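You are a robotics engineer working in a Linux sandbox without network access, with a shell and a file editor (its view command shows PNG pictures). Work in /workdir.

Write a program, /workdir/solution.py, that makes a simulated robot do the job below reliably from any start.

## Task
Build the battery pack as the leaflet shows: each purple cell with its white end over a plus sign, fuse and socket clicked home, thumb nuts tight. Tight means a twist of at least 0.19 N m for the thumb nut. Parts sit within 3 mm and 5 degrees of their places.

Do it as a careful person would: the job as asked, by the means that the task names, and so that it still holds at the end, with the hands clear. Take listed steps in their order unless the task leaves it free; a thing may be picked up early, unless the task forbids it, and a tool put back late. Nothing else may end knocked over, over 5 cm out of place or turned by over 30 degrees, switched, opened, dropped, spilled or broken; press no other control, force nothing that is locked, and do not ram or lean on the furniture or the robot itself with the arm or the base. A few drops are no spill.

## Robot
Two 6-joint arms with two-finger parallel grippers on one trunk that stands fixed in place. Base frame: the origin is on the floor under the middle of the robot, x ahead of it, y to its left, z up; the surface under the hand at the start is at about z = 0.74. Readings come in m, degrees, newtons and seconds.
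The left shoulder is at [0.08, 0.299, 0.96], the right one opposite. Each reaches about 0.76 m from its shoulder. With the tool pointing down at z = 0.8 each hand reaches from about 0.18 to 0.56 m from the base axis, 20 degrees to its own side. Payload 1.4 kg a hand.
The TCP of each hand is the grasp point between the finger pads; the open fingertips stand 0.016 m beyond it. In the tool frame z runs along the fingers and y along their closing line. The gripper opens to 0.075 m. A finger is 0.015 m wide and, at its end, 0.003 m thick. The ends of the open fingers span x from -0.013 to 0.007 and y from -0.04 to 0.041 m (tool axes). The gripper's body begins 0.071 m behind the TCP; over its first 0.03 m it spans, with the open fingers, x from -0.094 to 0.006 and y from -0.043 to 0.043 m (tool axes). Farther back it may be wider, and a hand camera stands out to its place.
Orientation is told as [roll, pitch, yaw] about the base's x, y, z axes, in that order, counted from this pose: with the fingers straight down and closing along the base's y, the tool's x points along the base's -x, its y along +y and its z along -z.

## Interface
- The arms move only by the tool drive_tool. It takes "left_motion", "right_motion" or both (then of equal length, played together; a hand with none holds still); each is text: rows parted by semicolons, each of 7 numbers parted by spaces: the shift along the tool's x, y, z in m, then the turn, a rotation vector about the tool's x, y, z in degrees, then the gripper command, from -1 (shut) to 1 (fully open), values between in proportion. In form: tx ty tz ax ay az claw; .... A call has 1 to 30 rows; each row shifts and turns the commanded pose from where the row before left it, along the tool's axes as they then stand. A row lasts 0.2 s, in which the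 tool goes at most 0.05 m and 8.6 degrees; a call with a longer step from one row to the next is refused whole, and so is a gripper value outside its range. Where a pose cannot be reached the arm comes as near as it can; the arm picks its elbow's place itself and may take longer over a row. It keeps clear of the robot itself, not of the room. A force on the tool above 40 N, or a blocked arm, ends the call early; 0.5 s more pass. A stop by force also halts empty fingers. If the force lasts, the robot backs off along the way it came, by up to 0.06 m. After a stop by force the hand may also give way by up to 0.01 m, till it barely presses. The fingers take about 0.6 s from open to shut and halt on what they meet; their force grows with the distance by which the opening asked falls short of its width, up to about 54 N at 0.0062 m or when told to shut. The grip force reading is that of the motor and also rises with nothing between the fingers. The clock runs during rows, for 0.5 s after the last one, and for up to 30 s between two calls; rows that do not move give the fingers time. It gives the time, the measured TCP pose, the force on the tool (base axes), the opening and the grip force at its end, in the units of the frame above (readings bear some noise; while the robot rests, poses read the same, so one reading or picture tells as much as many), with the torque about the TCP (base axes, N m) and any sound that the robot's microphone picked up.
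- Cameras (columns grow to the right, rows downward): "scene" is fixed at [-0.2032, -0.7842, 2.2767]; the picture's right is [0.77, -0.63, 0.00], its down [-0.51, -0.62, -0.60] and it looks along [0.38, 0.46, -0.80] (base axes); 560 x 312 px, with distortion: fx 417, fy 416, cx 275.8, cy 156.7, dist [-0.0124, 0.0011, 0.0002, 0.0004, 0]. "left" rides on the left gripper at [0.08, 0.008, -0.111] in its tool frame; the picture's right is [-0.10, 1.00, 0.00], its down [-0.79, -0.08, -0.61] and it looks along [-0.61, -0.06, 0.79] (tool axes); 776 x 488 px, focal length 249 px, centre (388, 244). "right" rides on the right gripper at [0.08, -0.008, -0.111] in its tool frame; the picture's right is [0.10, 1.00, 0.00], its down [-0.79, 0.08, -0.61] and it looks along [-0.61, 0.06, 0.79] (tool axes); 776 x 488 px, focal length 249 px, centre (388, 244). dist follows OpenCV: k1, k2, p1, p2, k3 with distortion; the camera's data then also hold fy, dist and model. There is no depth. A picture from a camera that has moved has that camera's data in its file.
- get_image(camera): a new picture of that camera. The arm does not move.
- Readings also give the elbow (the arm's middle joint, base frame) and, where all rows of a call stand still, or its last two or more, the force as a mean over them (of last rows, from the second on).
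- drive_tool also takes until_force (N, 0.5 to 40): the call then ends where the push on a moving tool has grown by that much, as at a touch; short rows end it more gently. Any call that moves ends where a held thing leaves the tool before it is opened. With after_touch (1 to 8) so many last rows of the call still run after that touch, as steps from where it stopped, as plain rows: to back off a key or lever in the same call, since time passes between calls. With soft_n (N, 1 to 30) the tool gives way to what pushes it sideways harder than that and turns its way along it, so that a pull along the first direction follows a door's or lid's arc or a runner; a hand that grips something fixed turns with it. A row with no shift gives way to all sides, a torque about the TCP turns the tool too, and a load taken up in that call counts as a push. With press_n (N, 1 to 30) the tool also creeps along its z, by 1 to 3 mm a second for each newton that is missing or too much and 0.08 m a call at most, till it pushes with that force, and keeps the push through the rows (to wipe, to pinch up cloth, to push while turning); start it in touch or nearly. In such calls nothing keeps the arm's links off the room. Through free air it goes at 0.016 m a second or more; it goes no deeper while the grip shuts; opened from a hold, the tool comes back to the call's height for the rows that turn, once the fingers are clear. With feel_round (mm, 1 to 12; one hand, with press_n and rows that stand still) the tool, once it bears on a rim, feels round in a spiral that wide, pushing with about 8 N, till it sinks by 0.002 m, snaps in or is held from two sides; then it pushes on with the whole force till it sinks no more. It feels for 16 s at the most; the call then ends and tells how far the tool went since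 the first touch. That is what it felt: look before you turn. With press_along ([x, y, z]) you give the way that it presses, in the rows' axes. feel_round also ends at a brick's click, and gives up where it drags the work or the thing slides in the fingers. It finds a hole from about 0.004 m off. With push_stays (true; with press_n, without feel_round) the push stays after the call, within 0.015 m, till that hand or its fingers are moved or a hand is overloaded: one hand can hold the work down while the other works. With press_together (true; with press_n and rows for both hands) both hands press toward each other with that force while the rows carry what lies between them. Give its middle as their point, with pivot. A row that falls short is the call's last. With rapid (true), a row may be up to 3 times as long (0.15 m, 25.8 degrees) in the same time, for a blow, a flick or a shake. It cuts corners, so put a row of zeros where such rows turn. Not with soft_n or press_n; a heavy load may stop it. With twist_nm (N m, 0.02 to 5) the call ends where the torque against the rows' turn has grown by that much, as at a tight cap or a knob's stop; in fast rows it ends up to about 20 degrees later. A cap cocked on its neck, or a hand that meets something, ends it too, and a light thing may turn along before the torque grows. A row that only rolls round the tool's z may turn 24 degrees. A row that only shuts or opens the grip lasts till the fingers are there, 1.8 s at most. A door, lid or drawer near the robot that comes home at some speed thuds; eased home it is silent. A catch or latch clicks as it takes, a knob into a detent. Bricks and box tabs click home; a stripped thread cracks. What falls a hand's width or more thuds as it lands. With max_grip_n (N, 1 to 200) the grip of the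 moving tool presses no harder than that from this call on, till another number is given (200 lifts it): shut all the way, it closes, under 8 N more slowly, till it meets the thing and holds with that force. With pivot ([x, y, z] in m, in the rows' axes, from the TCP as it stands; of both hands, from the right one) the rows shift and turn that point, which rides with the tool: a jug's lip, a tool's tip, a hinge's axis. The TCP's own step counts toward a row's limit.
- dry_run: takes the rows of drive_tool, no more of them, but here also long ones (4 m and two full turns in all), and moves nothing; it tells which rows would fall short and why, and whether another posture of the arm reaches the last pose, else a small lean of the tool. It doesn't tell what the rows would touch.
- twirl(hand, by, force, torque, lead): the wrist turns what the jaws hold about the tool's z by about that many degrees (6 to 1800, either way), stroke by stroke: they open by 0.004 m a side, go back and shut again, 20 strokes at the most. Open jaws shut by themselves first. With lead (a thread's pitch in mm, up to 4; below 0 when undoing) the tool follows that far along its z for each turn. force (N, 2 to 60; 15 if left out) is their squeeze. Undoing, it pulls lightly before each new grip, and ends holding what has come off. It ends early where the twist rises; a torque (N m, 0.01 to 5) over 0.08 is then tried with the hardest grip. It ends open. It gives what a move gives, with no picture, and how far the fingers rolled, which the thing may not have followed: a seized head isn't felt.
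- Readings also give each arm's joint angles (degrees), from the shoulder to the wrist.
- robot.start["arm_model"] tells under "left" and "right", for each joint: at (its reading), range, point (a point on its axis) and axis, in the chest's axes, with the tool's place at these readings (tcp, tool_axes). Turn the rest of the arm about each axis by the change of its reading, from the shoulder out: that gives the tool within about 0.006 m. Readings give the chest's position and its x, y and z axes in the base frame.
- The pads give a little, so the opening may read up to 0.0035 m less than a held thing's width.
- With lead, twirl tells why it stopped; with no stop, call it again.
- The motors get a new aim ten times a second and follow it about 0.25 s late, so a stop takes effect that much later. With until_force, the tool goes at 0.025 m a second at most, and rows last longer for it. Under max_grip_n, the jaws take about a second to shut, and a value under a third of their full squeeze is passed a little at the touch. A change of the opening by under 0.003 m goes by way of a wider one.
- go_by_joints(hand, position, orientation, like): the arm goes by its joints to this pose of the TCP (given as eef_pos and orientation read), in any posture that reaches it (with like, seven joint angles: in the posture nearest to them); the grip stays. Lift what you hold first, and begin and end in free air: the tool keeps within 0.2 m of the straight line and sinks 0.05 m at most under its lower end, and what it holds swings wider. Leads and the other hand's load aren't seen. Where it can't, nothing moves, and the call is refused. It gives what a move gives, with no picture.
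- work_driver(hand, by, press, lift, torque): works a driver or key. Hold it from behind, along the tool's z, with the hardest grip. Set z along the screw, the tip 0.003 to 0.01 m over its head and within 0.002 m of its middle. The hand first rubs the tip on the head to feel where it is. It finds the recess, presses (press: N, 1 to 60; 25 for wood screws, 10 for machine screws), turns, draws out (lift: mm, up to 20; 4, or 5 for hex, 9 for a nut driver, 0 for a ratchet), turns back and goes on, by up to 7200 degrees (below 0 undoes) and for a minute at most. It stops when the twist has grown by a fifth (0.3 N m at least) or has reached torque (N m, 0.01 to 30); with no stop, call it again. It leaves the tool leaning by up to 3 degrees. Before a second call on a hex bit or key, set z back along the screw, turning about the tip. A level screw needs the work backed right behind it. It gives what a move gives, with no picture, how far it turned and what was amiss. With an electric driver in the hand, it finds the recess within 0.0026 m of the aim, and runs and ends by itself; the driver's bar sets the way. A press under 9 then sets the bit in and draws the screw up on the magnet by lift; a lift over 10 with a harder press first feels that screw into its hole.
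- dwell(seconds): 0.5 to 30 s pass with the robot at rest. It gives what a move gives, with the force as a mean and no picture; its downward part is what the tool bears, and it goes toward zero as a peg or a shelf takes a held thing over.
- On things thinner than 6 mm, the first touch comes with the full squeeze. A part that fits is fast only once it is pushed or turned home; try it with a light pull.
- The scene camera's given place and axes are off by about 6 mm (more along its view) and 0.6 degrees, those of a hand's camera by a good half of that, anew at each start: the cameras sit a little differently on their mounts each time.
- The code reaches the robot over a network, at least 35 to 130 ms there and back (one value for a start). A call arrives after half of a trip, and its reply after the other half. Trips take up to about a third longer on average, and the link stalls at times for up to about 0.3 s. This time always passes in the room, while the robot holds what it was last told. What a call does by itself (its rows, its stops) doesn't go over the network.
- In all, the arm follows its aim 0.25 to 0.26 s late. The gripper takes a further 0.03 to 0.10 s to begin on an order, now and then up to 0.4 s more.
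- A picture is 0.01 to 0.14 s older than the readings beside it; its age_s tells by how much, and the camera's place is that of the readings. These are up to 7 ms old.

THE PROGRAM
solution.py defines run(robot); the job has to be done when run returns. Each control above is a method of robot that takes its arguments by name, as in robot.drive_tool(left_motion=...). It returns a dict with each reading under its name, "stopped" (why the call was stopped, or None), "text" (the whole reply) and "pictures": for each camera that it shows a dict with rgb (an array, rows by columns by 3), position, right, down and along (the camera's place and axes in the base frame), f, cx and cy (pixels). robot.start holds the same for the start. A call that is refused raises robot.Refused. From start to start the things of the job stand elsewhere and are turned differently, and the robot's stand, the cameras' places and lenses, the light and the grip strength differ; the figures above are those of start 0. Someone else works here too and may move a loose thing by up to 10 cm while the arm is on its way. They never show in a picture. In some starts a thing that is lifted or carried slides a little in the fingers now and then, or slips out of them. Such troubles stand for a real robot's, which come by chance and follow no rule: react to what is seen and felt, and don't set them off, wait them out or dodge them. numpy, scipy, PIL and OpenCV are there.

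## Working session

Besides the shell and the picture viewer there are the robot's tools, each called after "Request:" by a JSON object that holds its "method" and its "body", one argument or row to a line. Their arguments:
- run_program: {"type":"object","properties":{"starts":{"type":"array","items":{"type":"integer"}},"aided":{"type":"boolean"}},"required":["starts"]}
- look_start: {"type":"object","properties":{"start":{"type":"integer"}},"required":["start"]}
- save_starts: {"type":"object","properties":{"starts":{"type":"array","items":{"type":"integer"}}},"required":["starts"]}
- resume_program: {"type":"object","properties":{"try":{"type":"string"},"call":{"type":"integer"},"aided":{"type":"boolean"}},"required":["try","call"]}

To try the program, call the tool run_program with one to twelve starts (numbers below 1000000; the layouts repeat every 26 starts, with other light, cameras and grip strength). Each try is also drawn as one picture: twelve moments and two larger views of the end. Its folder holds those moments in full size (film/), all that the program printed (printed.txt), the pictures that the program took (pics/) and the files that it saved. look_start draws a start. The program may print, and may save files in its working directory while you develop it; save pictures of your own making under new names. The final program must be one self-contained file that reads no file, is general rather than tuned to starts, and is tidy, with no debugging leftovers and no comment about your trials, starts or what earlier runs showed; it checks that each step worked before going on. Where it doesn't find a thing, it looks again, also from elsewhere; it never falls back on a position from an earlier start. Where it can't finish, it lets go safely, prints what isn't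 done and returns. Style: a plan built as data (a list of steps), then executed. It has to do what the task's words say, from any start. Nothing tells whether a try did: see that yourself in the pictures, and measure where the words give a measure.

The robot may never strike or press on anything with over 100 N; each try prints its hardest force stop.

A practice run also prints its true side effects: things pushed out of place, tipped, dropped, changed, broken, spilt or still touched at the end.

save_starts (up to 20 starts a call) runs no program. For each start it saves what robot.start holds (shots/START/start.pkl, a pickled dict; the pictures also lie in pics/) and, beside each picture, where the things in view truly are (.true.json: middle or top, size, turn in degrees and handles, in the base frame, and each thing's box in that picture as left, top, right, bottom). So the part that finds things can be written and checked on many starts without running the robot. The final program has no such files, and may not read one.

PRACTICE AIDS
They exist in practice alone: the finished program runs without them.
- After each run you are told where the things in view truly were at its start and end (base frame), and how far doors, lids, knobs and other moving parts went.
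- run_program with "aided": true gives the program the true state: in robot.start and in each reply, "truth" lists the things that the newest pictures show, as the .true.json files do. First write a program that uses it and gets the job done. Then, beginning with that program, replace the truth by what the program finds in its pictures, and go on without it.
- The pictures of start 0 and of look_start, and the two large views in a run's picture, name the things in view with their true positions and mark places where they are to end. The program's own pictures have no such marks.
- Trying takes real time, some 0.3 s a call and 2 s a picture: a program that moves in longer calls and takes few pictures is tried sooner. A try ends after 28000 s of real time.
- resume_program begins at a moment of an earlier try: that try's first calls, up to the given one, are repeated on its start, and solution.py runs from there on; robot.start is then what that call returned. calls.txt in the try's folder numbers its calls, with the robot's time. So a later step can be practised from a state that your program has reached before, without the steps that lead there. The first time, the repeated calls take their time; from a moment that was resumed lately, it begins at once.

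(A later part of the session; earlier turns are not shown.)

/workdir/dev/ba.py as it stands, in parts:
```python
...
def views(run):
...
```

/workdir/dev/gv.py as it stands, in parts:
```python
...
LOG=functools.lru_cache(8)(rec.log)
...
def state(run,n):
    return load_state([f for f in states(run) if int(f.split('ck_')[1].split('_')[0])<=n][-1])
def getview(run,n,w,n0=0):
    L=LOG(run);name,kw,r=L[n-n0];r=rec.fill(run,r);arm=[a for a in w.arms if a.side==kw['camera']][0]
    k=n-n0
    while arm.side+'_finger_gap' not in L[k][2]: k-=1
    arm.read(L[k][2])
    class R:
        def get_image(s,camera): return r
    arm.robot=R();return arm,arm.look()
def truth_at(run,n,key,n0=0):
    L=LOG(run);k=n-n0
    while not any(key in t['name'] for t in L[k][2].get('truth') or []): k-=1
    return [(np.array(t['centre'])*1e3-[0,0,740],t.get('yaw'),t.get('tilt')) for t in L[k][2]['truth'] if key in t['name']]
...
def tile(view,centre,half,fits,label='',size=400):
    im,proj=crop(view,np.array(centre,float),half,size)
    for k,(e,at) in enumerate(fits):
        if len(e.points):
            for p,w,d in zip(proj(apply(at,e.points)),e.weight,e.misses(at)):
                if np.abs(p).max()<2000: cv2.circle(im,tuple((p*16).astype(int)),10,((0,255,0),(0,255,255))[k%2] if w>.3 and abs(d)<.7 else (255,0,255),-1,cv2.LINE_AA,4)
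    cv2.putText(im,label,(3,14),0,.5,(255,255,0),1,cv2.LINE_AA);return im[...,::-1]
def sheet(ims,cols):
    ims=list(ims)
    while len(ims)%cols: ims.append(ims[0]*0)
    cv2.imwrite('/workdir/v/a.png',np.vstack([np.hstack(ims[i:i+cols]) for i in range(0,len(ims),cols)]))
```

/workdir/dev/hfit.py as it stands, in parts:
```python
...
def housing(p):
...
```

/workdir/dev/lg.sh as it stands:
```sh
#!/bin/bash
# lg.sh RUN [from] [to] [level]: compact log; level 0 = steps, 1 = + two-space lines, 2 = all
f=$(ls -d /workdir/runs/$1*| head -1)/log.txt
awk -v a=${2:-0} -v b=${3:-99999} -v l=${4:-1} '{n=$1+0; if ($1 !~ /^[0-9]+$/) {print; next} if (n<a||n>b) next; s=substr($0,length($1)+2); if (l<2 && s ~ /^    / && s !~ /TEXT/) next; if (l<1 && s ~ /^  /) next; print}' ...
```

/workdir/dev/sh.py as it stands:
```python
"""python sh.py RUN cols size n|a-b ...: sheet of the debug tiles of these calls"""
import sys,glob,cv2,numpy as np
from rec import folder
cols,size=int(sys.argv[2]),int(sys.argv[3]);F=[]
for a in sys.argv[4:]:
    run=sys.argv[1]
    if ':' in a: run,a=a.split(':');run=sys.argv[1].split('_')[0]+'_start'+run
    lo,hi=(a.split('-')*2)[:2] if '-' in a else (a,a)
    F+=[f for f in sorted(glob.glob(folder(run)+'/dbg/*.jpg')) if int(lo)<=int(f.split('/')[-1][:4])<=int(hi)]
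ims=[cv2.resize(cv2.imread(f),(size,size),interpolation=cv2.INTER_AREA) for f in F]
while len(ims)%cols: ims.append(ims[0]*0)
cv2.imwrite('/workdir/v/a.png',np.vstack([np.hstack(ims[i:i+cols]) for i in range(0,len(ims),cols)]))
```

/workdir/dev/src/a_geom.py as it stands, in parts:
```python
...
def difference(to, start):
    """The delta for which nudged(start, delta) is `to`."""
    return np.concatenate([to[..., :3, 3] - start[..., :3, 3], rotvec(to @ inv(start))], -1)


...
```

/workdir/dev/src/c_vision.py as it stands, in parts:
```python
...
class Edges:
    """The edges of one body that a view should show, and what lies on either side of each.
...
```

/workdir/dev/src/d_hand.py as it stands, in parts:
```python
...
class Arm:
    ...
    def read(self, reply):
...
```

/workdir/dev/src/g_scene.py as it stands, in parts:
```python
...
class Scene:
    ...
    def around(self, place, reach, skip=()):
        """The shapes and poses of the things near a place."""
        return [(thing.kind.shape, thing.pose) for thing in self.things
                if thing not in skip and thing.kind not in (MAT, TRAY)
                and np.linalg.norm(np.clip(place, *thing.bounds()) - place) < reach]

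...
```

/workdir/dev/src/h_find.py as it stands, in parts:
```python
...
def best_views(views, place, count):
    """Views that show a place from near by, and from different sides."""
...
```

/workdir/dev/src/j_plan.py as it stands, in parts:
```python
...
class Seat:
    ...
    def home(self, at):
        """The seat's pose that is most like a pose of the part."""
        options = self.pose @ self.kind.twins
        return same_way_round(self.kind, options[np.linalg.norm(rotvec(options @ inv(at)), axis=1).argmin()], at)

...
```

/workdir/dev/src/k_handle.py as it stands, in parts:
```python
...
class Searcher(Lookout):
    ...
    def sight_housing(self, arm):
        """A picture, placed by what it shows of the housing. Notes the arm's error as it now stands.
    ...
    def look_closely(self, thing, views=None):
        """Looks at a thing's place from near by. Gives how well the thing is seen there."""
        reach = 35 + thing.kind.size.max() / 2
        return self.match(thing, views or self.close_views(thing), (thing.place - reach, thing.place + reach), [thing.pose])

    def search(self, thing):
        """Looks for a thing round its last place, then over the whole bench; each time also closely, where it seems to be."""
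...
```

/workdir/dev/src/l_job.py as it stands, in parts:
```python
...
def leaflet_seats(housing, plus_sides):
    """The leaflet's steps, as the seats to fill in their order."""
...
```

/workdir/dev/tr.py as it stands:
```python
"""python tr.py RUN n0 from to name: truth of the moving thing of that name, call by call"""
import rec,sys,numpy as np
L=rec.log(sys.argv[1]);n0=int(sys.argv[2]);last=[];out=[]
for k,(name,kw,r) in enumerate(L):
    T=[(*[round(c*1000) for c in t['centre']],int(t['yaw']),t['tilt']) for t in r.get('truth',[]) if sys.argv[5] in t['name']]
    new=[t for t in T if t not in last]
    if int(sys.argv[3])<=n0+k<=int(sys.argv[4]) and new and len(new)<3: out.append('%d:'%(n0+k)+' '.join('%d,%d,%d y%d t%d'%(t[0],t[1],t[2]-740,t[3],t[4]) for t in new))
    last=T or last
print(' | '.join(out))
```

```bash
cd /workdir/dev; n=$(grep "===== bar" ../runs/041_start29/log.txt | cut -d' ' -f1); echo $n; W=150 ./lg.sh 041_start29 $n 9999 2 | grep -v "housing\|audit\|settle" | head -150
```

```text
418
418 seat 0.82 0.86 miss 0.84 1.23 [-0.3 0.8 1.2 0 0 0 ]
418 truth (([469., -4., 19]), -90.0, 0) seat [467.4 -3.3 18.8]
418 ===== bar t 1074 cpu 62
425 seat 0.78 0.82 miss 1.31 6.34 [0.5 1 6.3 0 0 0.3]
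432 seat 0.69 0.62 miss 0.74 0.06 [0.1 -0.6 0.1 0 0 -0.1]
438 match bar 0.55 -> [0.78] [1.4 -0.6 0.5 -0.8 1.2 0.4]
438 plan first 0.01 last 0.00 direct inf
438 relay 3.73 then right 0.11 usable 141
438 move board [319 -405 24] right w 20 open 34.00 skew 0 cost 0.01 joints [-26 28 108 46 4 44] [265 -415 10]
444 match board 0.63 -> [0.64, 0.42, 0.36, 0.65, 0.29, 0.64, 0.65, 0.12, 0.46, 0.28] [-0.1 -1.2 2 1.2 -3.8 0.3]
450 match bar 0.78 -> [0.84] [0.5 -1 0.6 -0.7 0.8 -0.1]
450 plan first 0.00 last 0.00 direct inf
450 relay 3.72 then right 0.11 usable 136
450 move board [319 -406 26] right w 20 open 34.00 skew 0 cost 0.00 joints [-28 25 111 43 1 42] [265 -415 10]
453 hover 0.61 0.60 249 [-0.4 -1 -0.6 0 0 0.3]
456 down [0.5 0.5 0.1 0.1 0.1 0 ] [0.5 -0.5 0.4]
457 gap 18.90 of 20
461 held [0.6, 0.6, 0.61] 1 183 [-0.6 -1.1 0.6 0.6 -0.7 0.1] [-0.5 -0.9 0.5 0.7 -0.6 -0.1] gap 18.90
470 match bar 0.84 -> [0.87] [0.5 -0.4 0.5 1.6 -0.3 0.4]
470 plan first 0.00 last 0.03 direct 0.18
470 move bar [309 -353 9] right w 20 open 34.00 skew 0.00 cost 0.03 joints [-12 17 130 28 6 66] direct
473 hover 0.80 0.76 112 [-1.1 0 0.7 0 0 -0.2]
476 down [0.5 -0.5 -0.1 0 0 0 ] [-0.3 -0.8 1.2]
477 gap 18.90 of 20
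478 ways [0.0] 0
481 held [0.52, 0.55, 0.54, 0.55, 0.55, 0.55, 0.39] 1 74 [3.9 0.2 1.2 0 -0.2 0 ] [3.4 0.1 0.7 0.2 -0.3 0 ] gap 18.90
481 line-up 4.10 1.51 release [0 0 0 0 0 0] 28.00
484 held [0.49, 0.49, 0.51, 0.52, 0.4, 0.49, 0.39] 0 71 [-1.5 0.1 0.9 0 0 0 ] [-1.2 0 -0.2 0 0 0 ] gap 18.90
484 line-up 1.43 2.97 release [0 0 0 0 0 0] 28.00
489 down 10.00 [0.1 1.4 2.1 0.1 0.1 0.1] [0.7 -0.4 4.2]
490 down 0.00 [0.6 1.6 4.5 0.2 0 0.1] [1.5 1.6 11.1]
491 held [0.46, 0.38, 0.42, 0.43, 0.42, 0.49, 0.15] 0 69 [-0.2 0.1 0.9 -0.1 -0.5 -0.3] [-0.3 0 -0.1 -0.4 0 -0.3] gap 18.90
491 inserted 9.42 0.00 [1 2.3 8 0.7 0.8 0.5]
494 wiggle 0.49 [-2.2 -2.5 4.5]
495 down 0.00 [2.3 1.6 8.3 0.2 -0.8 -0.2] [2.1 2.1 9 ]
498 wiggle -0.07 [-0.1 -0.1 5.2]
499 down 0.00 [1.9 0.7 6.9 -0.3 -0.5 -0.3] [-3.2 -2.7 11.2]
500 ways [0.0] 1
503 held [0.48, 0.49, 0.56, 0.63, 0.4, 0.55, 0.3] 1 69 [0 0.1 -0.3 -0.1 -0.5 -0.4] [-0.4 0.1 -0.1 0.1 0.1 -0.4] gap 18.90
503 line-up 3.91 0.56 release [0 0 0 0 0 0] 28.00
506 held [0.48, 0.53, 0.55, 0.58, 0.4, 0.53, 0.21] 1 72 [4.1 -0.1 -1.2 0 -0.5 0 ] [2.3 -0.1 0.3 0 -0.2 0 ] gap 18.90
506 line-up 2.75 1.96 release [0 0 0 0 0 0] 28.00
509 held [0.47, 0.49, 0.5, 0.56, 0.36, 0.52, 0.25] 1 71 [2.3 -0.2 -2.5 -0.1 -0.3 0 ] [-0.2 -0.1 -0.1 -0.1 0.1 -0.1] gap 18.90
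509 line-up 1.74 3.17 release [0 0 0 0 0 0] 28.00
512 down 10.00 [1.1 0.5 1.9 0.2 -0.3 -0.2] [0 0.1 -0.2]
513 down 0.00 [1.5 -1.7 5 -0.5 -0.5 -0.2] [2.1 2.5 6.8]
514 held [0.4, 0.43, 0.42, 0.45, 0.47, 0.45, 0.14] 1 71 [2.1 0 -1.4 0 -0.5 0.2] [-0.5 0.1 -0.1 0 -0.1 0.2] gap 18.90
514 inserted 8.70 0.00 [1.2 -0.2 8.1 0.3 -0.2 -0.1]
517 wiggle -0.07 [-0.3 -1.4 4.4]
518 down 0.00 [3.9 0.6 7.3 0.1 -0.8 0.1] [-4.4 -3.3 7.3]
521 wiggle 0.93 [-3.8 -3.6 2.5]
522 down 0.00 [3.1 0 7.1 0 -0.5 -0.1] [-0.2 -0.2 11.2]
523 ways [0.0] 2
526 held [0.47, 0.53, 0.57] 1 75 [4.7 -0.1 -1.8 -0.1 -0.7 0 ] [1.6 -0.1 0.3 0 0.2 -0.1] gap 18.90
526 line-up 2.44 1.20 release [0 0 0 0 0 0] 28.00
531 held [0.5, 0.53, 0.6] 1 74 [5 -0.1 -2.4 0 -0.6 0.1] [1.8 0 0.3 0 -0.3 0.1] gap 18.90
531 line-up 1.14 1.00 release [0 0 0 0 0 0] 28.00
536 down 10.00 [1 0.5 -1.7 -0.1 -0.1 0 ] [2.9 1.7 -0.1]
537 down 0.00 [1.3 -1.8 4.5 -0.8 -0.3 -0.1] [-0.7 -0.5 6.2]
538 held [0.41, 0.41, 0.41, 0.41, 0.37, 0.49, 0.14] 0 71 [0.4 -0.1 -2.9 0 -0.2 0 ] [-2.8 0.1 -0.7 0.1 0.1 0.1] gap 18.90
538 inserted 7.31 0.00 [0.7 -0.9 6.1 -0.7 -0.7 0 ]
541 seat 0.35 0.22 miss 1.03 6.34 [0.7 -0.2 4.8 -0.8 1.5 0.1]
547 seat 0.30 0.19 miss 0.91 6.80 [0.4 0.5 2.8 2.3 1.1 0 ]
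547 match bar 0.30 -> [0.32, 0.56] [127.9 -116 -25.7 2.3 2 -167.6]
547 seat 0.56 miss 188.67 22.84 [128.5 -116.9 -19.6 1.9 -0.8 11.5]
547 TROUBLE the bar does not sit in its place
554 seat 0.41 0.56 miss 0.52 0.50 [0 0.1 0.5 0 0 -0.7]
561 seat 0.22 0.27 miss 0.33 1.10 [-0.1 -0.2 1.1 0 0 0.2]
561 match cell 0.22 -> [0.22, 0.16, 0.3, 0.09, 0.16, 0.09, 0.18, 0.0, 0.12, 0.15] [-16.3 -2.5 7 21.5 -0.2 176.1]
561 seat 0.30 miss 0.00 0.00 [0 0 0 0 0 0]
571 match cell 0.30 -> [0.11, 0.19, 0.24, 0.15, 0.11, 0.11, 0.08] [-26.9 -10.9 -7.8 0 0 -136.6]
577 match cell 0.24 -> [0.0, 0.0, 0.1, 0.02, 0.0, 0.13, 0.0, 0.11, 0.08, 0.13] [-24 -2.3 19.8 107.9 -22.7 109.5]
626 match cell 0.13 -> [0.18, 0.1, 0.0, 0.0, 0.0, 0.21, 0.22] [-25.1 -34 12.9 81 48.9 -102.2]
633 match cell 0.22 -> [0.07, 0.18, 0.13, 0.12, 0.04, 0.01, 0.13, 0.1] [-21.8 1.4 -9.4 36.5 -46.6 96.6]
634 seat 0.16 0.16 miss 0.68 1.59 [-0.5 0.3 -1.6 0 0 0.2]
640 seat 0.18 0.24 miss 0.52 0.38 [0.1 0.1 0.4 0 0 -0.7]
640 match cell 0.18 -> [0.09, 0.11, 0.09, 0.15, 0.11, 0.04, 0.1, 0.07, 0.06, 0.1] [0.4 2 1.4 0 0 0.3]
640 seat 0.15 miss 0.00 0.00 [0 0 0 0 0 0]
650 match cell 0.15 -> [0.0, 0.05, 0.17, 0.11, 0.27, 0.2, 0.13, 0.13, 0.12] [-21.9 -0.4 0.3 -16.2 0 175.5]
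656 match cell 0.27 -> [0.04, 0.0, 0.16, 0.17, 0.07, 0.12, 0.08] [1.4 7.7 5.2 -13.7 20.8 -36.8]
703 match cell 0.17 -> [0.22, 0.29, 0.22, 0.0, 0.11, 0.13, 0.08, 0.1, 0.21] [3.9 8 -0.3 -19.8 36.2 -45.9]
710 match cell 0.29 -> [0.23, 0.11, 0.21, 0.15, 0.13, 0.04, 0.06, 0.09] [4.2 26.8 -3 -2.8 5.8 -32 ]
711 seat 0.15 0.14 miss 1.20 0.93 [0.2 -1.1 -0.9 0 0 -0.2]
718 seat 0.19 0.25 miss 0.69 0.43 [0.6 0.1 0.4 0 0 0.1]
718 match cell 0.19 -> [0.18, 0.2, 0.13, 0.14, 0.0, 0.14, 0.1, 0.13] [-25.8 8 -11.7 0 0 177.5]
718 seat 0.20 miss 0.00 0.00 [0 0 0 0 0 0]
728 match cell 0.20 -> [0.35, 0.16, 0.1, 0.26, 0.37, 0.0, 0.15, 0.14, 0.06, 0.09] [0.5 -1.2 -0.2 0 0 0.2]
734 match cell 0.37 -> [0.0, 0.12, 0.14, 0.0, 0.11, 0.16, 0.06, 0.09] [-1.7 -14.6 -10 61.9 -39.5 63.5]
783 match cell 0.16 -> [0.0, 0.39, 0.26, 0.59, 0.0, 0.0, 0.18, 0.11] [25.1 -13.6 -4.9 -36.8 -65.9 -79.9]
790 match cell 0.59 -> [0.17, 0.13, 0.08, 0.13, 0.11, 0.1, 0.11] [-1.2 -0.1 0.7 -0.2 -2.4 0.9]
791 seat 0.46 0.61 miss 1.46 0.37 [0.1 1.1 0.4 0 0 0.7]
797 seat 0.36 0.50 miss 1.22 0.79 [-0.2 1.1 -0.8 0 0 0.2]
797 match cell 0.36 -> [0.37, 0.0, 0.0, 0.18, 0.19, 0.28, 0.35] [-0.6 1.7 -1.1 0 0 0 ]
797 seat 0.37 miss 0.00 0.00 [0 0 0 0 0 0]
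797 plan first inf last 0.03 direct inf
797 touch right 15.94 [23 51 100 -35 -6 -62]
801 dragged [-290.3 -290.3 -290 2 2 2 2 2 -289.2 -290 -290.3 -290.3] [-20.9 -6.5 -0.8] [3.7 1.7 6 ]
802 TROUBLE the bar can't be reached
810 match bar 0.56 -> [0.19, 0.13, 0.48, 0.5, 0.12, 0.27, 0.32, 0.34, 0.11, 0.21] [-112.4 123 28.5 6.1 -18.6 -12.3]
820 match bar 0.50 -> [0.42, 0.46, 0.47, 0.44, 0.47, 0.39, 0.61] [-172.8 -27.5 -33.2 23.8 16 -167.9]
826 match bar 0.61 -> [0.1, 0.08, 0.52, 0.54, 0.56] [17.6 -1.7 10.6 112.1 25.2 -132.6]
826 plan first 0.93 last 0.03 direct inf
826 relay 81.30 then left inf usable 381
826 move bar [310 -20 22] right w 14 open 28.00 skew 0.00 cost 0.43 joints [59 56 56 75 1 -42] [235 -240 13]
829 hover 0.40 0.49 105 [-3.5 -1.4 0 -0.1 0.2 0.3]
832 down [0.2 0.6 0.6 0 0.1 -0.1] [0.9 0 1.2]
833 gap 15.80 of 14
836 again gap 15.40 of 14 [0.7 0.4 -1.8]
840 held [0.39, 0.38, 0.39, 0.44, 0.43, 0.27, 0.42] 0 100 [3 -0.4 -2.2 0.1 0.1 -0.2] [1.1 -0.2 -0.1 0.3 0.3 -0.2] gap 15.40
841 stop r6r: touch
851 match bar 0.56 -> [0.41, 0.42, 0.35, 0.24, 0.41, 0.37] [5.8 88.3 5.4 1.6 87 -2.6]
861 match bar 0.42 -> [0.57] [176.1 14.9 -0.3 -41.4 -6.7 -168.3]
867 match bar 0.57 -> [0.31, 0.01, 0.11, 0.43, 0.32, 0.32, 0.1, 0.11, 0.09, 0.06] [49.8 82.7 17.6 -5.8 10.2 -178.3]
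916 match bar 0.43 -> [0.41, 0.34, 0.55, 0.58] [-3.1 69.1 10.5 -1.5 -27.6 -3.4]
923 match bar 0.58 -> [0.47, 0.02, 0.0, 0.44, 0.41, 0.27, 0.4, 0.38, 0.0, 0.02] [-0.8 -2.4 1.1 1 -7.3 0.2]
923 plan first 1.41 last 0.03 direct 1.85
923 move bar [463 13 47] right w 20 open 34.00 skew 0.00 cost 1.59 joints [43 36 100 -2 2 -52] direct
927 hover 0.52 0.42 100 [0.1 -0.9 0.4 -0.1 0 -0.2]
930 down [0.2 -0.2 0.1 0 0.1 0.1] [-2 -2.5 1.6]
931 gap 13.10 of 20
933 TROUBLE the fingers did not get hold of the bar
939 match bar 0.47 -> [0.43, 0.45, 0.51, 0.3, 0.28, 0.39, 0.28, 0.32, 0.04, 0.09] [114.3 -12 -39.4 46.6 8.5 -164.1]
939 plan first inf last 0.03 direct inf
939 TROUBLE no finger gets at the bar
945 match bar 0.51 -> [0.37, 0.27, 0.33, 0.39, 0.39, 0.38, 0.42, 0.37, 0.35, 0.0] [-103.5 0 29.7 -32.2 -7.4 168.1]
955 match bar 0.42 -> [0.46, 0.43, 0.46, 0.4, 0.45, 0.44, 0.39, 0.43, 0.34, 0.01] [-114.6 198.8 -29.7 -16.7 7.5 92.8]
962 match bar 0.46 -> [0.6] [4.6 7.9 -4.5 69.4 4 -0.9]
962 plan first 1.20 last 0.03 direct inf
962 relay 88.71 then left inf usable 387
962 move bar [369 210 12] left w 14 open 28.00 skew 0.00 cost 1.20 joints [-10 27 110 30 8 -14] [360 155 11]
965 hover 0.43 0.38 112 [-3.8 2.7 0.6 0 0 0.2]
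970 down [0 0.4 -0.3 0 -0.1 0.1] [-0.2 0 1.8]
971 gap 0.20 of 14
973 TROUBLE the fingers did not get hold of the bar
980 match bar 0.60 -> [0.55, 0.26, 0.25, 0.21, 0.27, 0.41, 0.38, 0.39, 0.31, 0.09] [2.8 -1.6 -2 -3.6 -0.6 -0.3]
980 plan first 1.86 last 0.03 direct inf
980 relay 80.02 then left inf usable 385
980 move bar [367 211 14] left w 14 open 28.00 skew 0.00 cost 1.97 joints [-7 38 94 50 15 -7] [225 300 13]
983 hover 0.49 0.46 95 [-2.4 2.8 0.9 0 0.1 0.1]
986 down [-1.2 -1.1 -0.1 -0.2 -0.2 -0.1] [0.1 0.2 1.2]
987 gap 0.00 of 14
989 TROUBLE the fingers did not get hold of the bar
996 match bar 0.55 -> [0.54, 0.28, 0.2, 0.19, 0.28, 0.14, 0.24, 0.11, 0.25, 0.55] [-51.9 111.6 -1.4 4.8 -99.3 148 ]
996 plan first 5.02 last 0.03 direct 6.65
996 move bar [313 325 14] left w 20 open 34.00 skew 0.00 cost 4.28 joints [10 28 118 49 7 11] direct
999 hover 0.36 0.26 59 [-0.2 3.3 0 0 0 0 ]
1002 down [-1.5 0 -0.1 0.1 -0.1 -0.1] [-0.9 0.3 0.4]
1003 gap 0.10 of 20
1005 TROUBLE the fingers did not get hold of the bar
1011 match bar 0.55 -> [0.69] [-16.3 -1.7 1.7 -13.2 -1.3 0.1]
```

```bash
cd /workdir/dev; python tr.py 041_start29 0 477 545 bar; python tr.py 041_start29 0 477 545 plate;  grep "truth" ../runs/041_start29/log.txt | head -3; python sh.py 041_start29 4 330 481 484 491 506 531 538 541-547 && echo ok
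```

```text
478:307,-349,37 y-78 t0 | 479:470,8,72 y90 t2 | 480:469,8,54 y90 t2 | 482:470,12,72 y90 t2 | 483:468,11,52 y90 t1 | 484:468,11,51 y90 t1 | 485:469,12,74 y90 t1 | 486:470,13,59 y90 t1 | 487:468,12,71 y90 t1 | 488:469,12,56 y90 t1 | 489:469,13,48 y90 t2 | 490:470,14,43 y90 t5 | 492:470,13,43 y90 t5 | 493:469,13,43 y90 t5 | 494:471,13,43 y89 t5 | 497:470,12,43 y90 t6 | 498:470,12,43 y89 t5 | 499:470,13,43 y89 t5 | 500:468,12,46 y89 t5 | 501:467,12,70 y90 t5 | 502:468,13,56 y90 t6 | 504:469,10,70 y89 t6 | 505:470,10,56 y89 t6 | 507:469,12,73 y89 t6 | 508:469,11,54 y89 t6 | 510:471,13,76 y89 t6 | 511:470,13,60 y89 t6 | 512:471,13,50 y89 t7 | 513:471,12,43 y89 t6 | 515:471,12,43 y89 t5 | 516:472,12,44 y90 t6 | 517:474,13,43 y89 t5 | 520:473,13,43 y89 t6 | 521:472,13,43 y89 t5 | 523:471,13,50 y89 t6 | 524:469,12,73 y89 t6 | 525:470,13,58 y90 t6 | 527:467,13,72 y89 t6 | 528:469,15,59 y90 t7 | 529:468,14,72 y89 t6 | 530:469,15,58 y89 t7 | 532:471,15,76 y89 t7 | 533:470,13,58 y89 t6 | 534:470,14,74 y89 t6 | 535:470,13,59 y89 t6 | 536:470,13,44 y89 t6 | 537:469,12,43 y89 t5
493:432,6,26 y90 t0 | 494:505,6,26 y-90 t0
118 truth (array([505.,   8.,  26.]), -90.0, 0) seat [503.8   7.9  25.6]
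157 truth (array([432.,   8.,  26.]), 90.0, 0) seat [431.    7.7  25.6]
181 truth (array([467.,  85.,  19.]), -90.0, 31) seat [467.1  85.5  18.8]
ok
```

View /workdir/v/a.png

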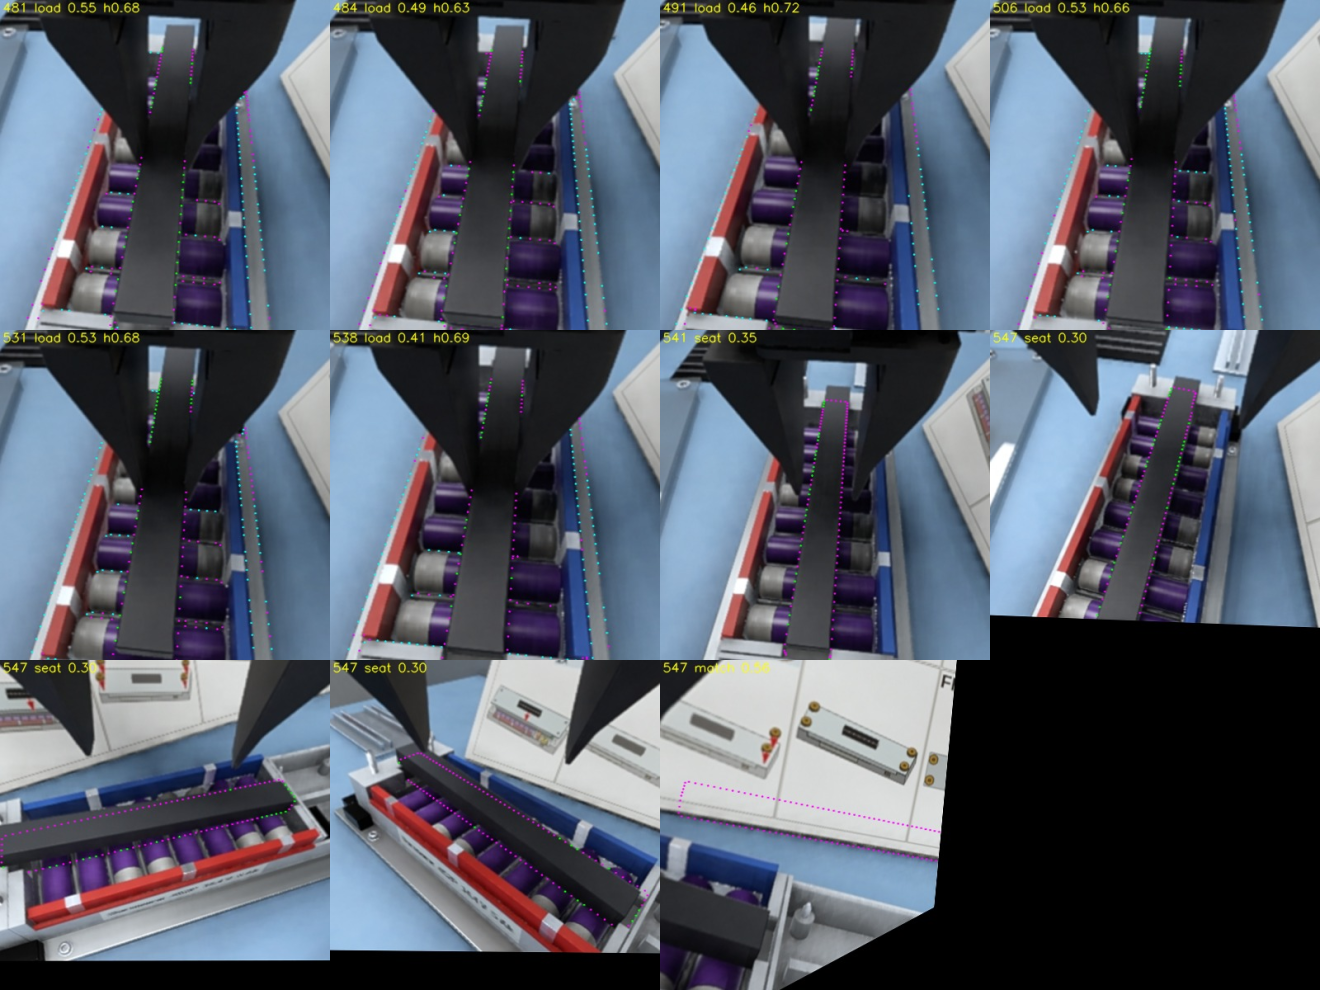

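```bash
cd /workdir/dev; cat > b4.py <<'E'
"""bar insertions: truth error just before touching and after"""
import glob,rec,numpy as np,re,sys,os,pickle
for f in sorted(glob.glob('/workdir/runs/0[34]*/log.txt')):
    run=f.split('/')[-2]
    if run<sys.argv[1]: continue
    lines=open(f).read().split('\n');i=[k for k,l in enumerate(lines) if '===== bar' in l]
    if not i or not os.path.exists(f[:-7]+'rec.pkl') or int(lines[0].split()[0])>100: continue
    j=[k for k,l in enumerate(lines) if '=====' in l and k>i[0]]+[len(lines)]
    seg=lines[i[0]:j[0]];L=rec.log(run)
    def T(n,key):
        while n>0:
            t=[t for t in L[n][2].get('truth') or [] if key in t['name']]
            if len(t)>=1+(key=='plate'): return t
            n-=1
    out=[];mv=''
    for l in seg:
        p=l.split()
        if len(p)>2 and p[1]=='move' and p[2]=='bar': mv=re.search(r'joints \[(.*?)\]',l).group(1).replace('.','').split();out.append('[j5,6 %s %s]'%tuple(mv[4:]))
        if len(p)>2 and p[1]=='ways': out.append('|')
        if len(p)>2 and (p[1]=='down' and p[2]=='10.00'):
            n=int(p[0])-1;P=np.mean([t['centre'] for t in T(n,'plate')],0)*1e3+[0,2,10];t=T(n,'bar')[0];e=np.array(t['centre'])*1e3-P
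            out.append('(%+.0f,%+.0f,y%+.0f,t%d)'%(e[0],e[1],(t['yaw'])%180-90,min(t['tilt'],180-t['tilt'])))
        if len(p)>2 and (p[1]=='down' and p[2]=='0.00' or p[1]=='wiggle'):
            n=int(p[0]);P=np.mean([t['centre'] for t in T(n,'plate')],0)*1e3+[0,2,10];t=T(n,'bar')[0];e=np.array(t['centre'])*1e3-P
            out.append('%s%+.0f,%+.0f,%.0f'%(p[1][0],*e))
        if 'TROUBLE' in l: out.append('T')
    print(run,' '.join(out)[:260],flush=True)
E
python b4.py 030 2>&1 | head -60
```

```text
030_start3 [j5,6 8 68] | d-62,-268,6
030_start5 [j5,6 -8 -76] | d-92,-270,7
030_start6 T T T
030_start7 [j5,6 -0 58] | d-47,-264,5
030_start8 [j5,6 -1 51] | d-50,-244,5
030_start9 [j5,6 4 64] | d-50,-256,5
031_start0 [j5,6 -36 -92] | d-1,+0,3 w-1,+0,2 d-1,+0,2
031_start1 [j5,6 -20 59] | w+1,+3,16 d+3,+6,12 w+4,+2,20 | d-2,+1,9 w-0,-1,5 d-0,-1,2
031_start10 [j5,6 -15 -99] | d-0,+1,0
031_start2 [j5,6 19 26] | d-0,+1,1
033_start13 [j5,6 -6 20] | d-0,+3,6 w+0,+2,7 d+0,+2,6 w+0,+3,7 d+0,+3,6 | (-0,-2,y+0,t2) d+0,-1,0
033_start14 [j5,6 13 -91] | d-2,+9,7 w-6,+8,8 d-6,+9,7 w-2,+8,8 d-0,+10,7 | (+2,+0,y+0,t3) d+0,+0,3
033_start16 [j5,6 -17 50] | d+0,-1,2 w+0,+0,1 d+0,+0,1 w+0,+0,0 d+0,+0,1 | d+1,-4,10 w-0,-1,5 d-0,-1,2 w-0,-1,1 d-0,-1,1 | d+3,+10,10 w+2,+9,11 d+3,+9,9 w+2,+8,10 d+3,+9,8 T [j5,6 -13 82] | d-0,+0,1
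033_start17 [j5,6 13 21] | d-2,-42,7 w+2,-40,6 d+0,-41,5 w-1,-42,5 d-1,-42,5 | (-3,-31,y+0,t1) d+0,-36,6 w+1,-36,5 d+1,-36,5 w+0,-37,4 d+0,-37,5 | (-3,-36,y+0,t0) d+0,-44,6 w-1,-43,5 d-1,-45,5 w+0,-45,5 d-1,-44,5 T [j5,6 -8 -19] T [j5,6 -7 -21] | d+0,-22,5 w+0,-22,4 d+0,-
033_start18 [j5,6 13 -75] | d-0,+0,1
034_start20 [j5,6 0 65] T [j5,6 7 72] | T [j5,6 -3 -0] | (-0,-1,y+0,t3) d-0,-1,0
039_start15 [j5,6 0 47] | (+2,-2,y+0,t0) d+0,-1,0
039_start19 [j5,6 3 49] | (-1,+1,y+0,t2) d-1,-1,4 w-1,-1,1 d-1,-1,1
039_start21 [j5,6 -11 25] | (+0,-1,y+0,t0) d+0,+1,0
039_start22 [j5,6 14 90] | (-2,+1,y+0,t1) d-0,+5,7 w+2,+5,7 d+2,+5,7 w+2,+6,7 d+2,+6,7 | (-4,-1,y+0,t3) d-2,+4,7 w+0,+3,7 d+0,+3,7 w+0,+3,7 d+0,+3,7 T [j5,6 -29 101] | d+0,+0,0
039_start24 [j5,6 -2 -96] T [j5,6 2 73] | (-1,-6,y+0,t2) d+0,-10,5 w+2,-10,3 d+2,-10,3 w+1,-10,3 d+1,-10,3 | (-2,+0,y+0,t1) d+2,+4,11 w+4,+4,8 d+5,+4,7 w+1,+4,7 d+1,+3,7 | (+0,+0,y+0,t3) d+0,-1,0
039_start25 [j5,6 5 48] | (-1,+4,y+0,t1) d-1,+4,6 w+1,+3,7 d+1,+3,6 w+1,+3,7 d+1,+3,6 | (+0,+3,y+0,t4) d+0,+3,6 w+1,+3,7 d+1,+3,6 w+0,+3,7 d+0,+3,6 | (-0,+2,y+0,t5) d-0,-1,0
041_start29 [j5,6 6 66] | (+2,+4,y+0,t1) d+2,+6,7 w+2,+5,7 d+2,+5,7 w+2,+4,7 d+2,+5,7 | (+2,+5,y-1,t6) d+2,+4,7 w+6,+5,7 d+6,+5,7 w+4,+5,7 d+4,+5,7 | (+2,+5,y-1,t6) d+0,+4,7 T T [j5,6 1 -42] [j5,6 2 -52] T T [j5,6 8 -14] T [j5,6 15 -7] T [j5,6 7 11] T [j5,6 14 24] T
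041_start31 [j5,6 -8 -76] | (-1,-2,y+0,t0) d-0,+0,3
041_start32 T [j5,6 -22 -85] | d-1,+1,1
041_start33 [j5,6 0 58] | (+0,+0,y+0,t1) d-0,-0,0
041_start34 [j5,6 -2 51] | (+1,-0,y+0,t1) d+0,-0,2
041_start35 [j5,6 7 67] | d+2,+4,7 w+4,+4,7 d+4,+4,7 w+0,+3,7 d+0,+3,6 | T [j5,6 20 -60] T [j5,6 -42 -62] | T [j5,6 -12 -62] | d+2,+3,8 w+4,+4,8 d+2,+4,7 w+2,+4,8 d+2,+4,7 T [j5,6 -30 101] | d+0,-1,1
```

```bash
cd /workdir/dev; n=$(grep "===== bar" ../runs/041_start35/log.txt | cut -d' ' -f1); m=$(grep "===== fuse" ../runs/041_start35/log.txt | cut -d' ' -f1);  W=140 ./lg.sh 041_start35 $n $m 2 | grep -v "housing\|audit\|settle\|cell\|board" | head -90
```

```text
467 seat 0.62 0.50 miss 1.35 0.91 [-0.4 -1.1 -0.9 0 0 0.3]
467 truth (([520., -33., 19]), 90.0, 18) seat [519.4 -43 18.8]
467 ===== bar t 1194 cpu 88
480 match bar 0.62 -> [0.79] [2.1 5.4 -1.1 -0.7 4.3 -0.1]
480 plan first 0.00 last 0.00 direct inf
480 relay 3.89 then right 0.07 usable 113
492 match bar 0.79 -> [0.88] [-0.4 0.3 1.5 -0.3 -1.5 -0.1]
492 plan first 0.00 last 0.00 direct inf
492 relay 3.88 then right 0.06 usable 111
495 hover 0.65 0.69 214 [-1.5 -1 0 0.1 0 -0.5]
498 down [0.1 0.7 0.1 -0.1 0.1 -0.2] [-0.2 0.1 0.7]
499 gap 22.90 of 24
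503 held [0.67, 0.69, 0.67] 1 204 [-0.8 0 -0.1 -0.1 -0.1 -0.5] [-0.7 0 -0.3 -0.1 -0.1 -0.4] gap 22.90
512 match bar 0.88 -> [0.9] [0.9 1.7 -0.2 -0.3 0.4 -0.3]
512 plan first 0.00 last 0.11 direct 0.19
512 move bar [331 -384 8] right w 20 open 34.00 skew 0.00 cost 0.03 joints [-19 19 124 29 7 67] direct
515 hover 0.89 0.89 112 [-1.2 1.8 0.3 0.9 0.1 0.3]
518 down [-0.3 -0.2 -0.6 0.1 0 0.3] [-0.2 0.6 1 ]
519 gap 18.90 of 20
520 ways [0.0] 0
523 held [0.5, 0.5, 0.48, 0.48, 0.39, 0.39, 0.39] 0 60 [-1.5 -0.3 0.3 0 0.2 0.4] [-0.9 -0.2 0 0 0.2 0.4] gap 18.90
523 line-up 3.34 2.12 release [0 0 0 0 0 0] 28.00
526 held [0.54, 0.53, 0.54, 0.33, 0.53, 0.5, 0.19] 0 62 [0 -0.2 -0.2 0 0 0.1] [0.2 -0.1 0 0 -0.1 0.1] gap 18.90
526 line-up 1.09 0.88 release [0 0 0 0 0 0] 28.00
529 down 9.99 [0.5 -0.2 2.3 0.1 0 -0.3] [-0.7 -1 2.8]
530 down 0.00 [0.4 0.5 6.3 0 0 -0.3] [1.2 0.7 9.5]
533 wiggle 1.13 [-4.4 -3.1 1.5]
534 down 0.00 [3.6 0.7 6.6 0 -0.6 0.2] [0.9 1.2 8.9]
537 wiggle 0.37 [-4.5 -2.1 1.4]
538 down 0.00 [-0.2 -1.5 6.4 -0.1 0 -0.2] [2.4 2.7 10.3]
539 ways [0.0] 1
542 held [0.41, 0.39, 0.41, 0.56, 0.41, 0.33, 0.25] 3 56 [1.8 -0.1 -4.2 0 -8.5 0 ] [1.2 0.1 -3 0 -8.3 -0.1] gap 18.90
542 line-up 6.78 15.58 release [-0.4 0 0 0.1 -3 0 ] 28.00
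547 held [0.58, 0.58, 0.58, 0.43, 0.42, 0.48, 0.33] 0 64 [1 -0.1 -1.3 -0.1 0 0 ] [0.1 0 -0.1 0 0 0 ] gap 18.90
547 line-up 3.72 4.79 release [-0.4 0 0 0.1 -3 0 ] 28.00
552 held [0.56, 0.57, 0.56, 0.46, 0.44, 0.47, 0.32] 1 66 [0.8 0 -0.7 0 -0.5 -0.2] [0.3 0.1 0 0 -0.3 -0.2] gap 18.90
552 line-up 2.52 1.57 release [-0.4 0 0 0.1 -3 0 ] 28.00
553 stop r6r: the force on the tool passed its limit at 40 N (the readings are from after the stop)
553 TROUBLE the hand met something: stop r6r: the force on the tool passed its limit at 40 N (the readings are from after the stop)
555 stopped (right hand): the force on the tool passed its limit at 40 N (the readings are from after the stop)
557 PUT AWAY Traceback (most recent call last):
 File "/workdir/dev/src/l_job.py", line 186, in persist
 action()
 ~~~~~~^^
 File "/workdir/dev/src/l_job.py", line 256, in action
 self.insert(seat)
 ~~~~~~~~~~~^^^^^^
 File "/workdir/dev/src/k_handle.py", line 500, in insert
 ~~~~~~~~~~~^^^^^^^^^^^^^^^^^^^^^^^^^^^^^^^^^^^^^^^^^^^^^^^^^^^^^^^^^^^^^^^^^^^^^^^^^^^^^^^^^^^^^^^^^^^^^^^^^^
 raise Trouble("the hand met something: %s" % arm.stopped)
d_hand.Trouble: the hand met something: stop r6r: the force on the tool passed its limit at 40 N (the readings are from after the stop)

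During handling of the above exception, another exception occurred:

Traceback (most recent call last):
 File "/workdir/dev/src/l_job.py", line 172, in recover
 self.put_away()
 ~~~~~~~~~~~~~^^
 File "/workdir/dev/src/k_handle.py", line 339, in put_away
 self.hover(arm, shift(z=HOVER) @ at @ load.grasp)
 ~~~~~~~~~~^^^^^^^^^^^^^^^^^^^^^^^^^^^^^^^^^^^^^^^
 File "/workdir/dev/src/k_handle.py", line 226, in hover
 self.go(arm, above, 0, self.load.points, [self.load.thing])
 ~~~~~~~^^^^^^^^^^^^^^^^^^^^^^^^^^^^^^^^^^^^^^^^^^^^^^^^^^^^
 File "/workdir/dev/src/i_survey.py", line 55, in go
 raise Trouble("the %s arm was stopped on its way: %s" % (arm.side, reason))
d_hand.Trouble: the right arm was stopped on its way: it is held back

558 stop r8r: touch
571 match bar 0.00 -> [0.7] [-85.7 171.7 9.2 -12.9 -8.9 -83.1]
578 match bar 0.70 -> [0.12, 0.27, 0.11, 0.48, 0.42, 0.34, 0.39, 0.29, 0.09, 0.29] [87.6 -165.5 29.5 12.8 -14.1 -97.7]
627 match bar 0.48 -> [0.0, 0.04, 0.51, 0.53, 0.39, 0.4, 0.0, 0.2, 0.57] [29.1 27.7 -34.1 7.3 5.3 -175.5]
633 match bar 0.57 -> [0.38, 0.15, 0.28, 0.48, 0.57] [-34.2 -26.3 36 -78.4 -11.7 159.2]
633 plan first 1.62 last 0.11 direct 2.35
633 move bar [522 -23 47] right w 20 open 29.00 skew 0.00 cost 2.07 joints [42 43 99 -15 20 -60] direct
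636 hover 0.33 0.36 93 [0 -3.7 0.6 -0.2 0 -0.3]
641 down [0.3 0 0.7 0.1 0 0 ] [-1.9 -0.7 1.2]
642 gap 0.00 of 20
644 TROUBLE the fingers did not get hold of the bar
651 match bar 0.57 -> [0.5, 0.09, 0.45, 0.62] [12.6 3.5 -8.8 69.7 19.5 -160.8]
651 plan first 4.12 last 0.11 direct 5.66
651 move bar [539 -21 43] right w 20 open 25.00 skew 0.00 cost 4.15 joints [25 66 33 60 -42 -62] direct
654 hover 0.62 0.63 73 [1 1.2 0.6 0.1 0 -0.4]
659 down [-0.5 0 0.8 0.2 0.2 -0.3] [-0.1 -0.6 0.2]
660 gap 19.10 of 20
661 ways [0.5] 1
663 stop r1r: the held thing left the tool
663 TROUBLE the hand met something: stop r1r: the held thing left the tool
676 match bar 0.00 -> [0.52, 0.66] [-86.6 172.4 9.8 -11 -9.3 -87.1]
683 match bar 0.66 -> [0.16, 0.28, 0.34, 0.55, 0.19, 0.25, 0.23, 0.26, 0.29, 0.08] [89.2 -166.5 24.5 13.2 -6.9 -91 ]
```

```bash
cd /workdir/dev; cat rp.py | head -60; cat src/g_scene.py | sed -n 1,110p
```

```text
"""python rp.py RUN stop "args": replays a run with the dev runner; dumps the state when a way is blocked"""
from wrap import *
import rec,main,g_scene,d_hand
run,stop=sys.argv[1],int(sys.argv[2]);os.makedirs('/tmp/rp',exist_ok=True);os.chdir('/tmp/rp')
R=rec.Replay(run,stop);plain=g_scene.Scene.way
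def way(scene,arm,goal,points,skip=()):
    try: return plain(scene,arm,goal,points,skip)
    except d_hand.Blocked:
        P(open('blocked_%d.pkl'%R.n,'wb')).dump((scene,arm,goal,points,skip));raise
g_scene.Scene.way=way
try: eval('main.run(R,%s)'%sys.argv[3])
except rec.End: pass
from f_calib import *  # dev

# ---------------------------------------------------------------- the scene and ways through it

# The hands keep ahead of the robot's trunk and shoulders, and of the plate of its stand, which juts out over the bench.
STAND_X, STAND_UNDERSIDE, STAND_TOP, TRUNK_X = 166.0, 50.0, 128.0, 100.0
SHOULDER_X, SHOULDER_Y, SHOULDER_Z, SHOULDER_RADIUS = 60.0, 299.0, 262.0, 80.0
WHOLE_BENCH = (130, -750), (800, 520)
TALLEST_PART = 42.0
BERTH = 12.0
# The end of the wrist's motor, which sticks out ahead of the wrist.
MOTOR_REACH, MOTOR_RADIUS = 62.0, 38.0


def behind_stand(eyes, places):
    """How far each line of sight passes behind the front edge of the stand's plate."""
    share = np.clip((STAND_TOP - places[..., 2]) / np.maximum(eyes[..., 2] - places[..., 2], 1), 0, 1)
    return STAND_X - places[..., 0] - share * (eyes[..., 0] - places[..., 0])


def off_stand(ahead, high):
    """How far points are clear of the stand's plate."""
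    return np.maximum(ahead - STAND_X, np.maximum(high - STAND_TOP, STAND_UNDERSIDE - high))


def stand_room(arm, joints):
    """How far the hand is clear of the stand's plate by the readings; the robot halts by these."""
    tools = arm.model.forward(joints)
    return off_stand(*(tools[..., i, :3] @ HAND_HULL.T + tools[..., i, 3:] for i in (0, 2))).min(-1)


class Thing:
    """A thing on the bench. Its score tells how well it has been seen there; `sure`, that it needs no closer look.

    `tried` lists the tool poses with which it was to be taken so far."""

    def __init__(self, kind, at):
        self.kind, self.pose, self.score, self.sure, self.failures, self.tried = kind, at, 0.0, False, 0, []

    @property
    def place(self):
        return self.pose[:3, 3]

    def bounds(self):
        middle = apply(self.pose, self.kind.body.bounds.mean(0))
        half = np.abs(self.pose[:3, :3]) @ self.kind.size / 2
        return middle - half, middle + half

    def distance(self, points):
        return self.kind.body.distance(apply(inv(self.pose), points))


class Scene:
    """What stands on the bench: things of known shape, and a map of the heights of all else.

    No route is lower than `cruise`, which is raised when an arm has met something on its way."""

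    def __init__(self):
        self.things, self.area, self.corner, self.cruise = [], None, None, 0.0
        self.heights, self.wide_heights, self.bare = None, None, None

    def chart(self, views, least_height):
        """Maps the bench's edges, the tall things that stand around, and how far it is bare round each spot, parts aside."""
        def square(cells):
            return np.ones((cells, cells), np.uint8)

        overhead = Overhead(views, *WHOLE_BENCH, 5.0)
        heights = np.full((len(overhead.x), len(overhead.y)), 300, np.float32)
        for level, view in itertools.product((160, 120, 90, 60, 30, 0), views):
            bench = (overhead.layer(view, level) == BENCH).astype(np.uint8)
            heights[cv2.morphologyEx(bench, cv2.MORPH_OPEN, square(5)) > 0] = level
        heights[overhead.share((BLACK, PURPLE), 0) > 0.6] = 0
        bare = (overhead.share((BENCH,), 0) > 0.6).astype(np.uint8)
        wide = cv2.morphologyEx(bare, cv2.MORPH_OPEN, square(4))
        front, left = np.flatnonzero(wide.sum(1) > 15)[0], np.flatnonzero(wide.sum(0) > 8)[-1]
        heights[:front + 8], heights[:, left - 6:] = 0, 0
        for thing in self.things:
            cells = np.column_stack(overhead.cells(apply(thing.pose, thing.kind.body.corners))[::-1])
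            outline = cv2.convexHull(cells.astype(np.int32))
            cv2.fillConvexPoly(heights, outline, 0)
            if thing.kind.holds and not self.ground(thing.place):
                cv2.polylines(cv2.fillConvexPoly(bare, outline, 1), [outline], True, 1, 4)
        heights = cv2.morphologyEx(heights * (heights > 60), cv2.MORPH_OPEN, square(11))
        self.heights = np.maximum(cv2.morphologyEx(heights, cv2.MORPH_CLOSE, square(13)), least_height)
        self.wide_heights = cv2.dilate(self.heights, cv2.getStructuringElement(cv2.MORPH_ELLIPSE, (15, 15)))
        self.bare = overhead.step * cv2.distanceTransform(np.pad(bare[1:-1, 1:-1], 1), cv2.DIST_L2, 3)
        self.area, self.corner = Overhead([], *WHOLE_BENCH, overhead.step), (overhead.x[front], overhead.y[left])

    def around(self, place, reach, skip=()):
        """The shapes and poses of the things near a place."""
        return [(thing.kind.shape, thing.pose) for thing in self.things
                if thing not in skip and thing.kind not in (MAT, TRAY)
                and np.linalg.norm(np.clip(place, *thing.bounds()) - place) < reach]

    def behind(self, thing, place, reach):
        """The same, for the things that may hide a thing at that place or show round it. The lid veils them all."""
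        return [] if thing.kind is LID else self.around(place, reach, [thing])

    def on_bench(self, place):
        return (place[..., 0] > self.corner[0]) & (place[..., 1] < self.corner[1])

    def is_tall(self, place):
        return self.heights[self.area.cells(place)] > 60

    def wrist_room(self, arm, joints):
        """How far the wrist's motor stays above the tall things."""
        if not self.area:
            return np.full(joints.shape[:-1], np.inf)
        end = (arm.base @ arm.model.frames(joints)[4] @ (-MOTOR_REACH, 0, 0, 1))[..., :3]
        return end[..., 2] - MOTOR_RADIUS - self.wide_heights[self.area.cells(end)]
```

```bash
cd /workdir/dev; grep "match bar\|TROUBLE" ../runs/041_start35/log.txt | cut -c1-100 | tail -9; cat > b5.py <<'E'
"""the bar lying badly on the housing: match offline"""
from gv import *
import sys,time
cases=[('041_start29',547,3),('041_start29',923,3),('041_start29',939,3),('041_start29',962,3),('041_start29',826,3),('041_start35',571,5),('041_start35',578,3),('041_start35',633,3),('041_start35',651,3),('041_start35',683,3)]
ims=[]
for run,n,cnt in cases:
    w=state(run,n);L=LOG(run);views=[]
    ks=[k for k in range(n-14,n+1) if L[k][0]=='get_image'][-cnt:]
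    bar=[t for t in w.scene.things if t.kind is BAR][0]
    seat=leaflet_seats(w.housing.pose,w.plus)[10]
    bar.pose=seat.pose
    for k in ks:
        arm,v=getview(run,k,w);arm.error=np.eye(4);arm.look=lambda v=v:v;views.append(w.sight_housing(arm));del arm.look
    c,yaw,tilt=truth_at(run,n,'bar')[0];P=np.mean([t[0] for t in truth_at(run,480,'plate')],0)
    t0=time.time();s=w.look_closely(bar,views)
    print(run,n,'truth',(c-P-[0,2,10]).round(),yaw,tilt,'found %.2f'%s,(difference(bar.pose,seat.home(bar.pose))*[1,1,1,57,57,57]).round(),'%.1fs'%(time.time()-t0))
    ims+=[tile(v,bar.place,120,[(Edges(v,BAR.shape,bar.pose,w.scene.around(bar.place,100,[bar]),300),bar.pose)],'%d %.2f'%(n,s),260) for v in (best_views(views,bar.place,2)*2)[:2]]
sheet(ims,6)
E
python b5.py 2>&1 | grep -v "housing" | cut -c1-170
```

```text
644 TROUBLE the fingers did not get hold of the bar
651   match bar 0.57 -> [0.5, 0.09, 0.45, 0.62] [  12.6    3.5   -8.8   69.7   19.5 -160.8]
663 TROUBLE the hand met something: stopped in row 1 (right hand): the held thing left the tool; the
676   match bar 0.00 -> [0.52, 0.66] [-86.6 172.4   9.8 -11.   -9.3 -87.1]
683   match bar 0.66 -> [0.16, 0.28, 0.34, 0.55, 0.19, 0.25, 0.23, 0.26, 0.29, 0.08] [  89.2 -166.5 
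723   match bar 0.24 -> [0.44, 0.4, 0.05, 0.46, 0.5, 0.48, 0.49, 0.0, 0.0, 0.0] [ 1.   3.2  0.5  5. 
723 TROUBLE the bar does not sit in its place
754   match bar 0.49 -> [0.48, 0.03, 0.43, 0.5, 0.47, 0.48, 0.47, 0.05, 0.19, 0.0] [  1.    1.8  -3.
1035 TROUBLE the fingers don't get round the nut
041_start29 547 truth [2. 4. 7.] 89.0 5 found 0.52 [ 1.  3.  8.  5. 12. -0.] 7.6s
041_start29 923 truth [-4.  4. 10.] 90.0 90 found 0.43 [ -5.   8.  10.   5. -32.  -1.] 8.8s
041_start29 939 truth [ 2.  7. 11.] 91.0 56 found 0.39 [ 0.  0.  0.  0. -0.  0.] 9.6s
041_start29 962 truth [ 2.  7. 11.] 91.0 56 found 0.71 [  6.   7.  10.   4. -18.  -2.] 3.9s
041_start29 826 truth [-4.  4. 10.] 90.0 90 found 0.56 [  2.   5.   7.   5. -87.  -4.] 4.6s
041_start35 571 truth [8. 8. 7.] -90.0 5 found 0.58 [8. 9. 8. 5. 5. 0.] 5.6s
041_start35 578 truth [8. 8. 7.] -90.0 5 found 0.57 [ 9.  4.  6.  5. -0.  0.] 4.6s
041_start35 633 truth [8. 8. 7.] -90.0 5 found 0.62 [ 6.  8.  9.  6. 10.  1.] 3.4s
041_start35 651 truth [18.  8.  7.] -87.0 5 found 0.61 [19.  9.  7.  5.  7.  3.] 3.4s
041_start35 683 truth [ 2. 11.  7.] -90.0 5 found 0.56 [ 3.  8.  6.  5. -0.  0.] 0.3s
```

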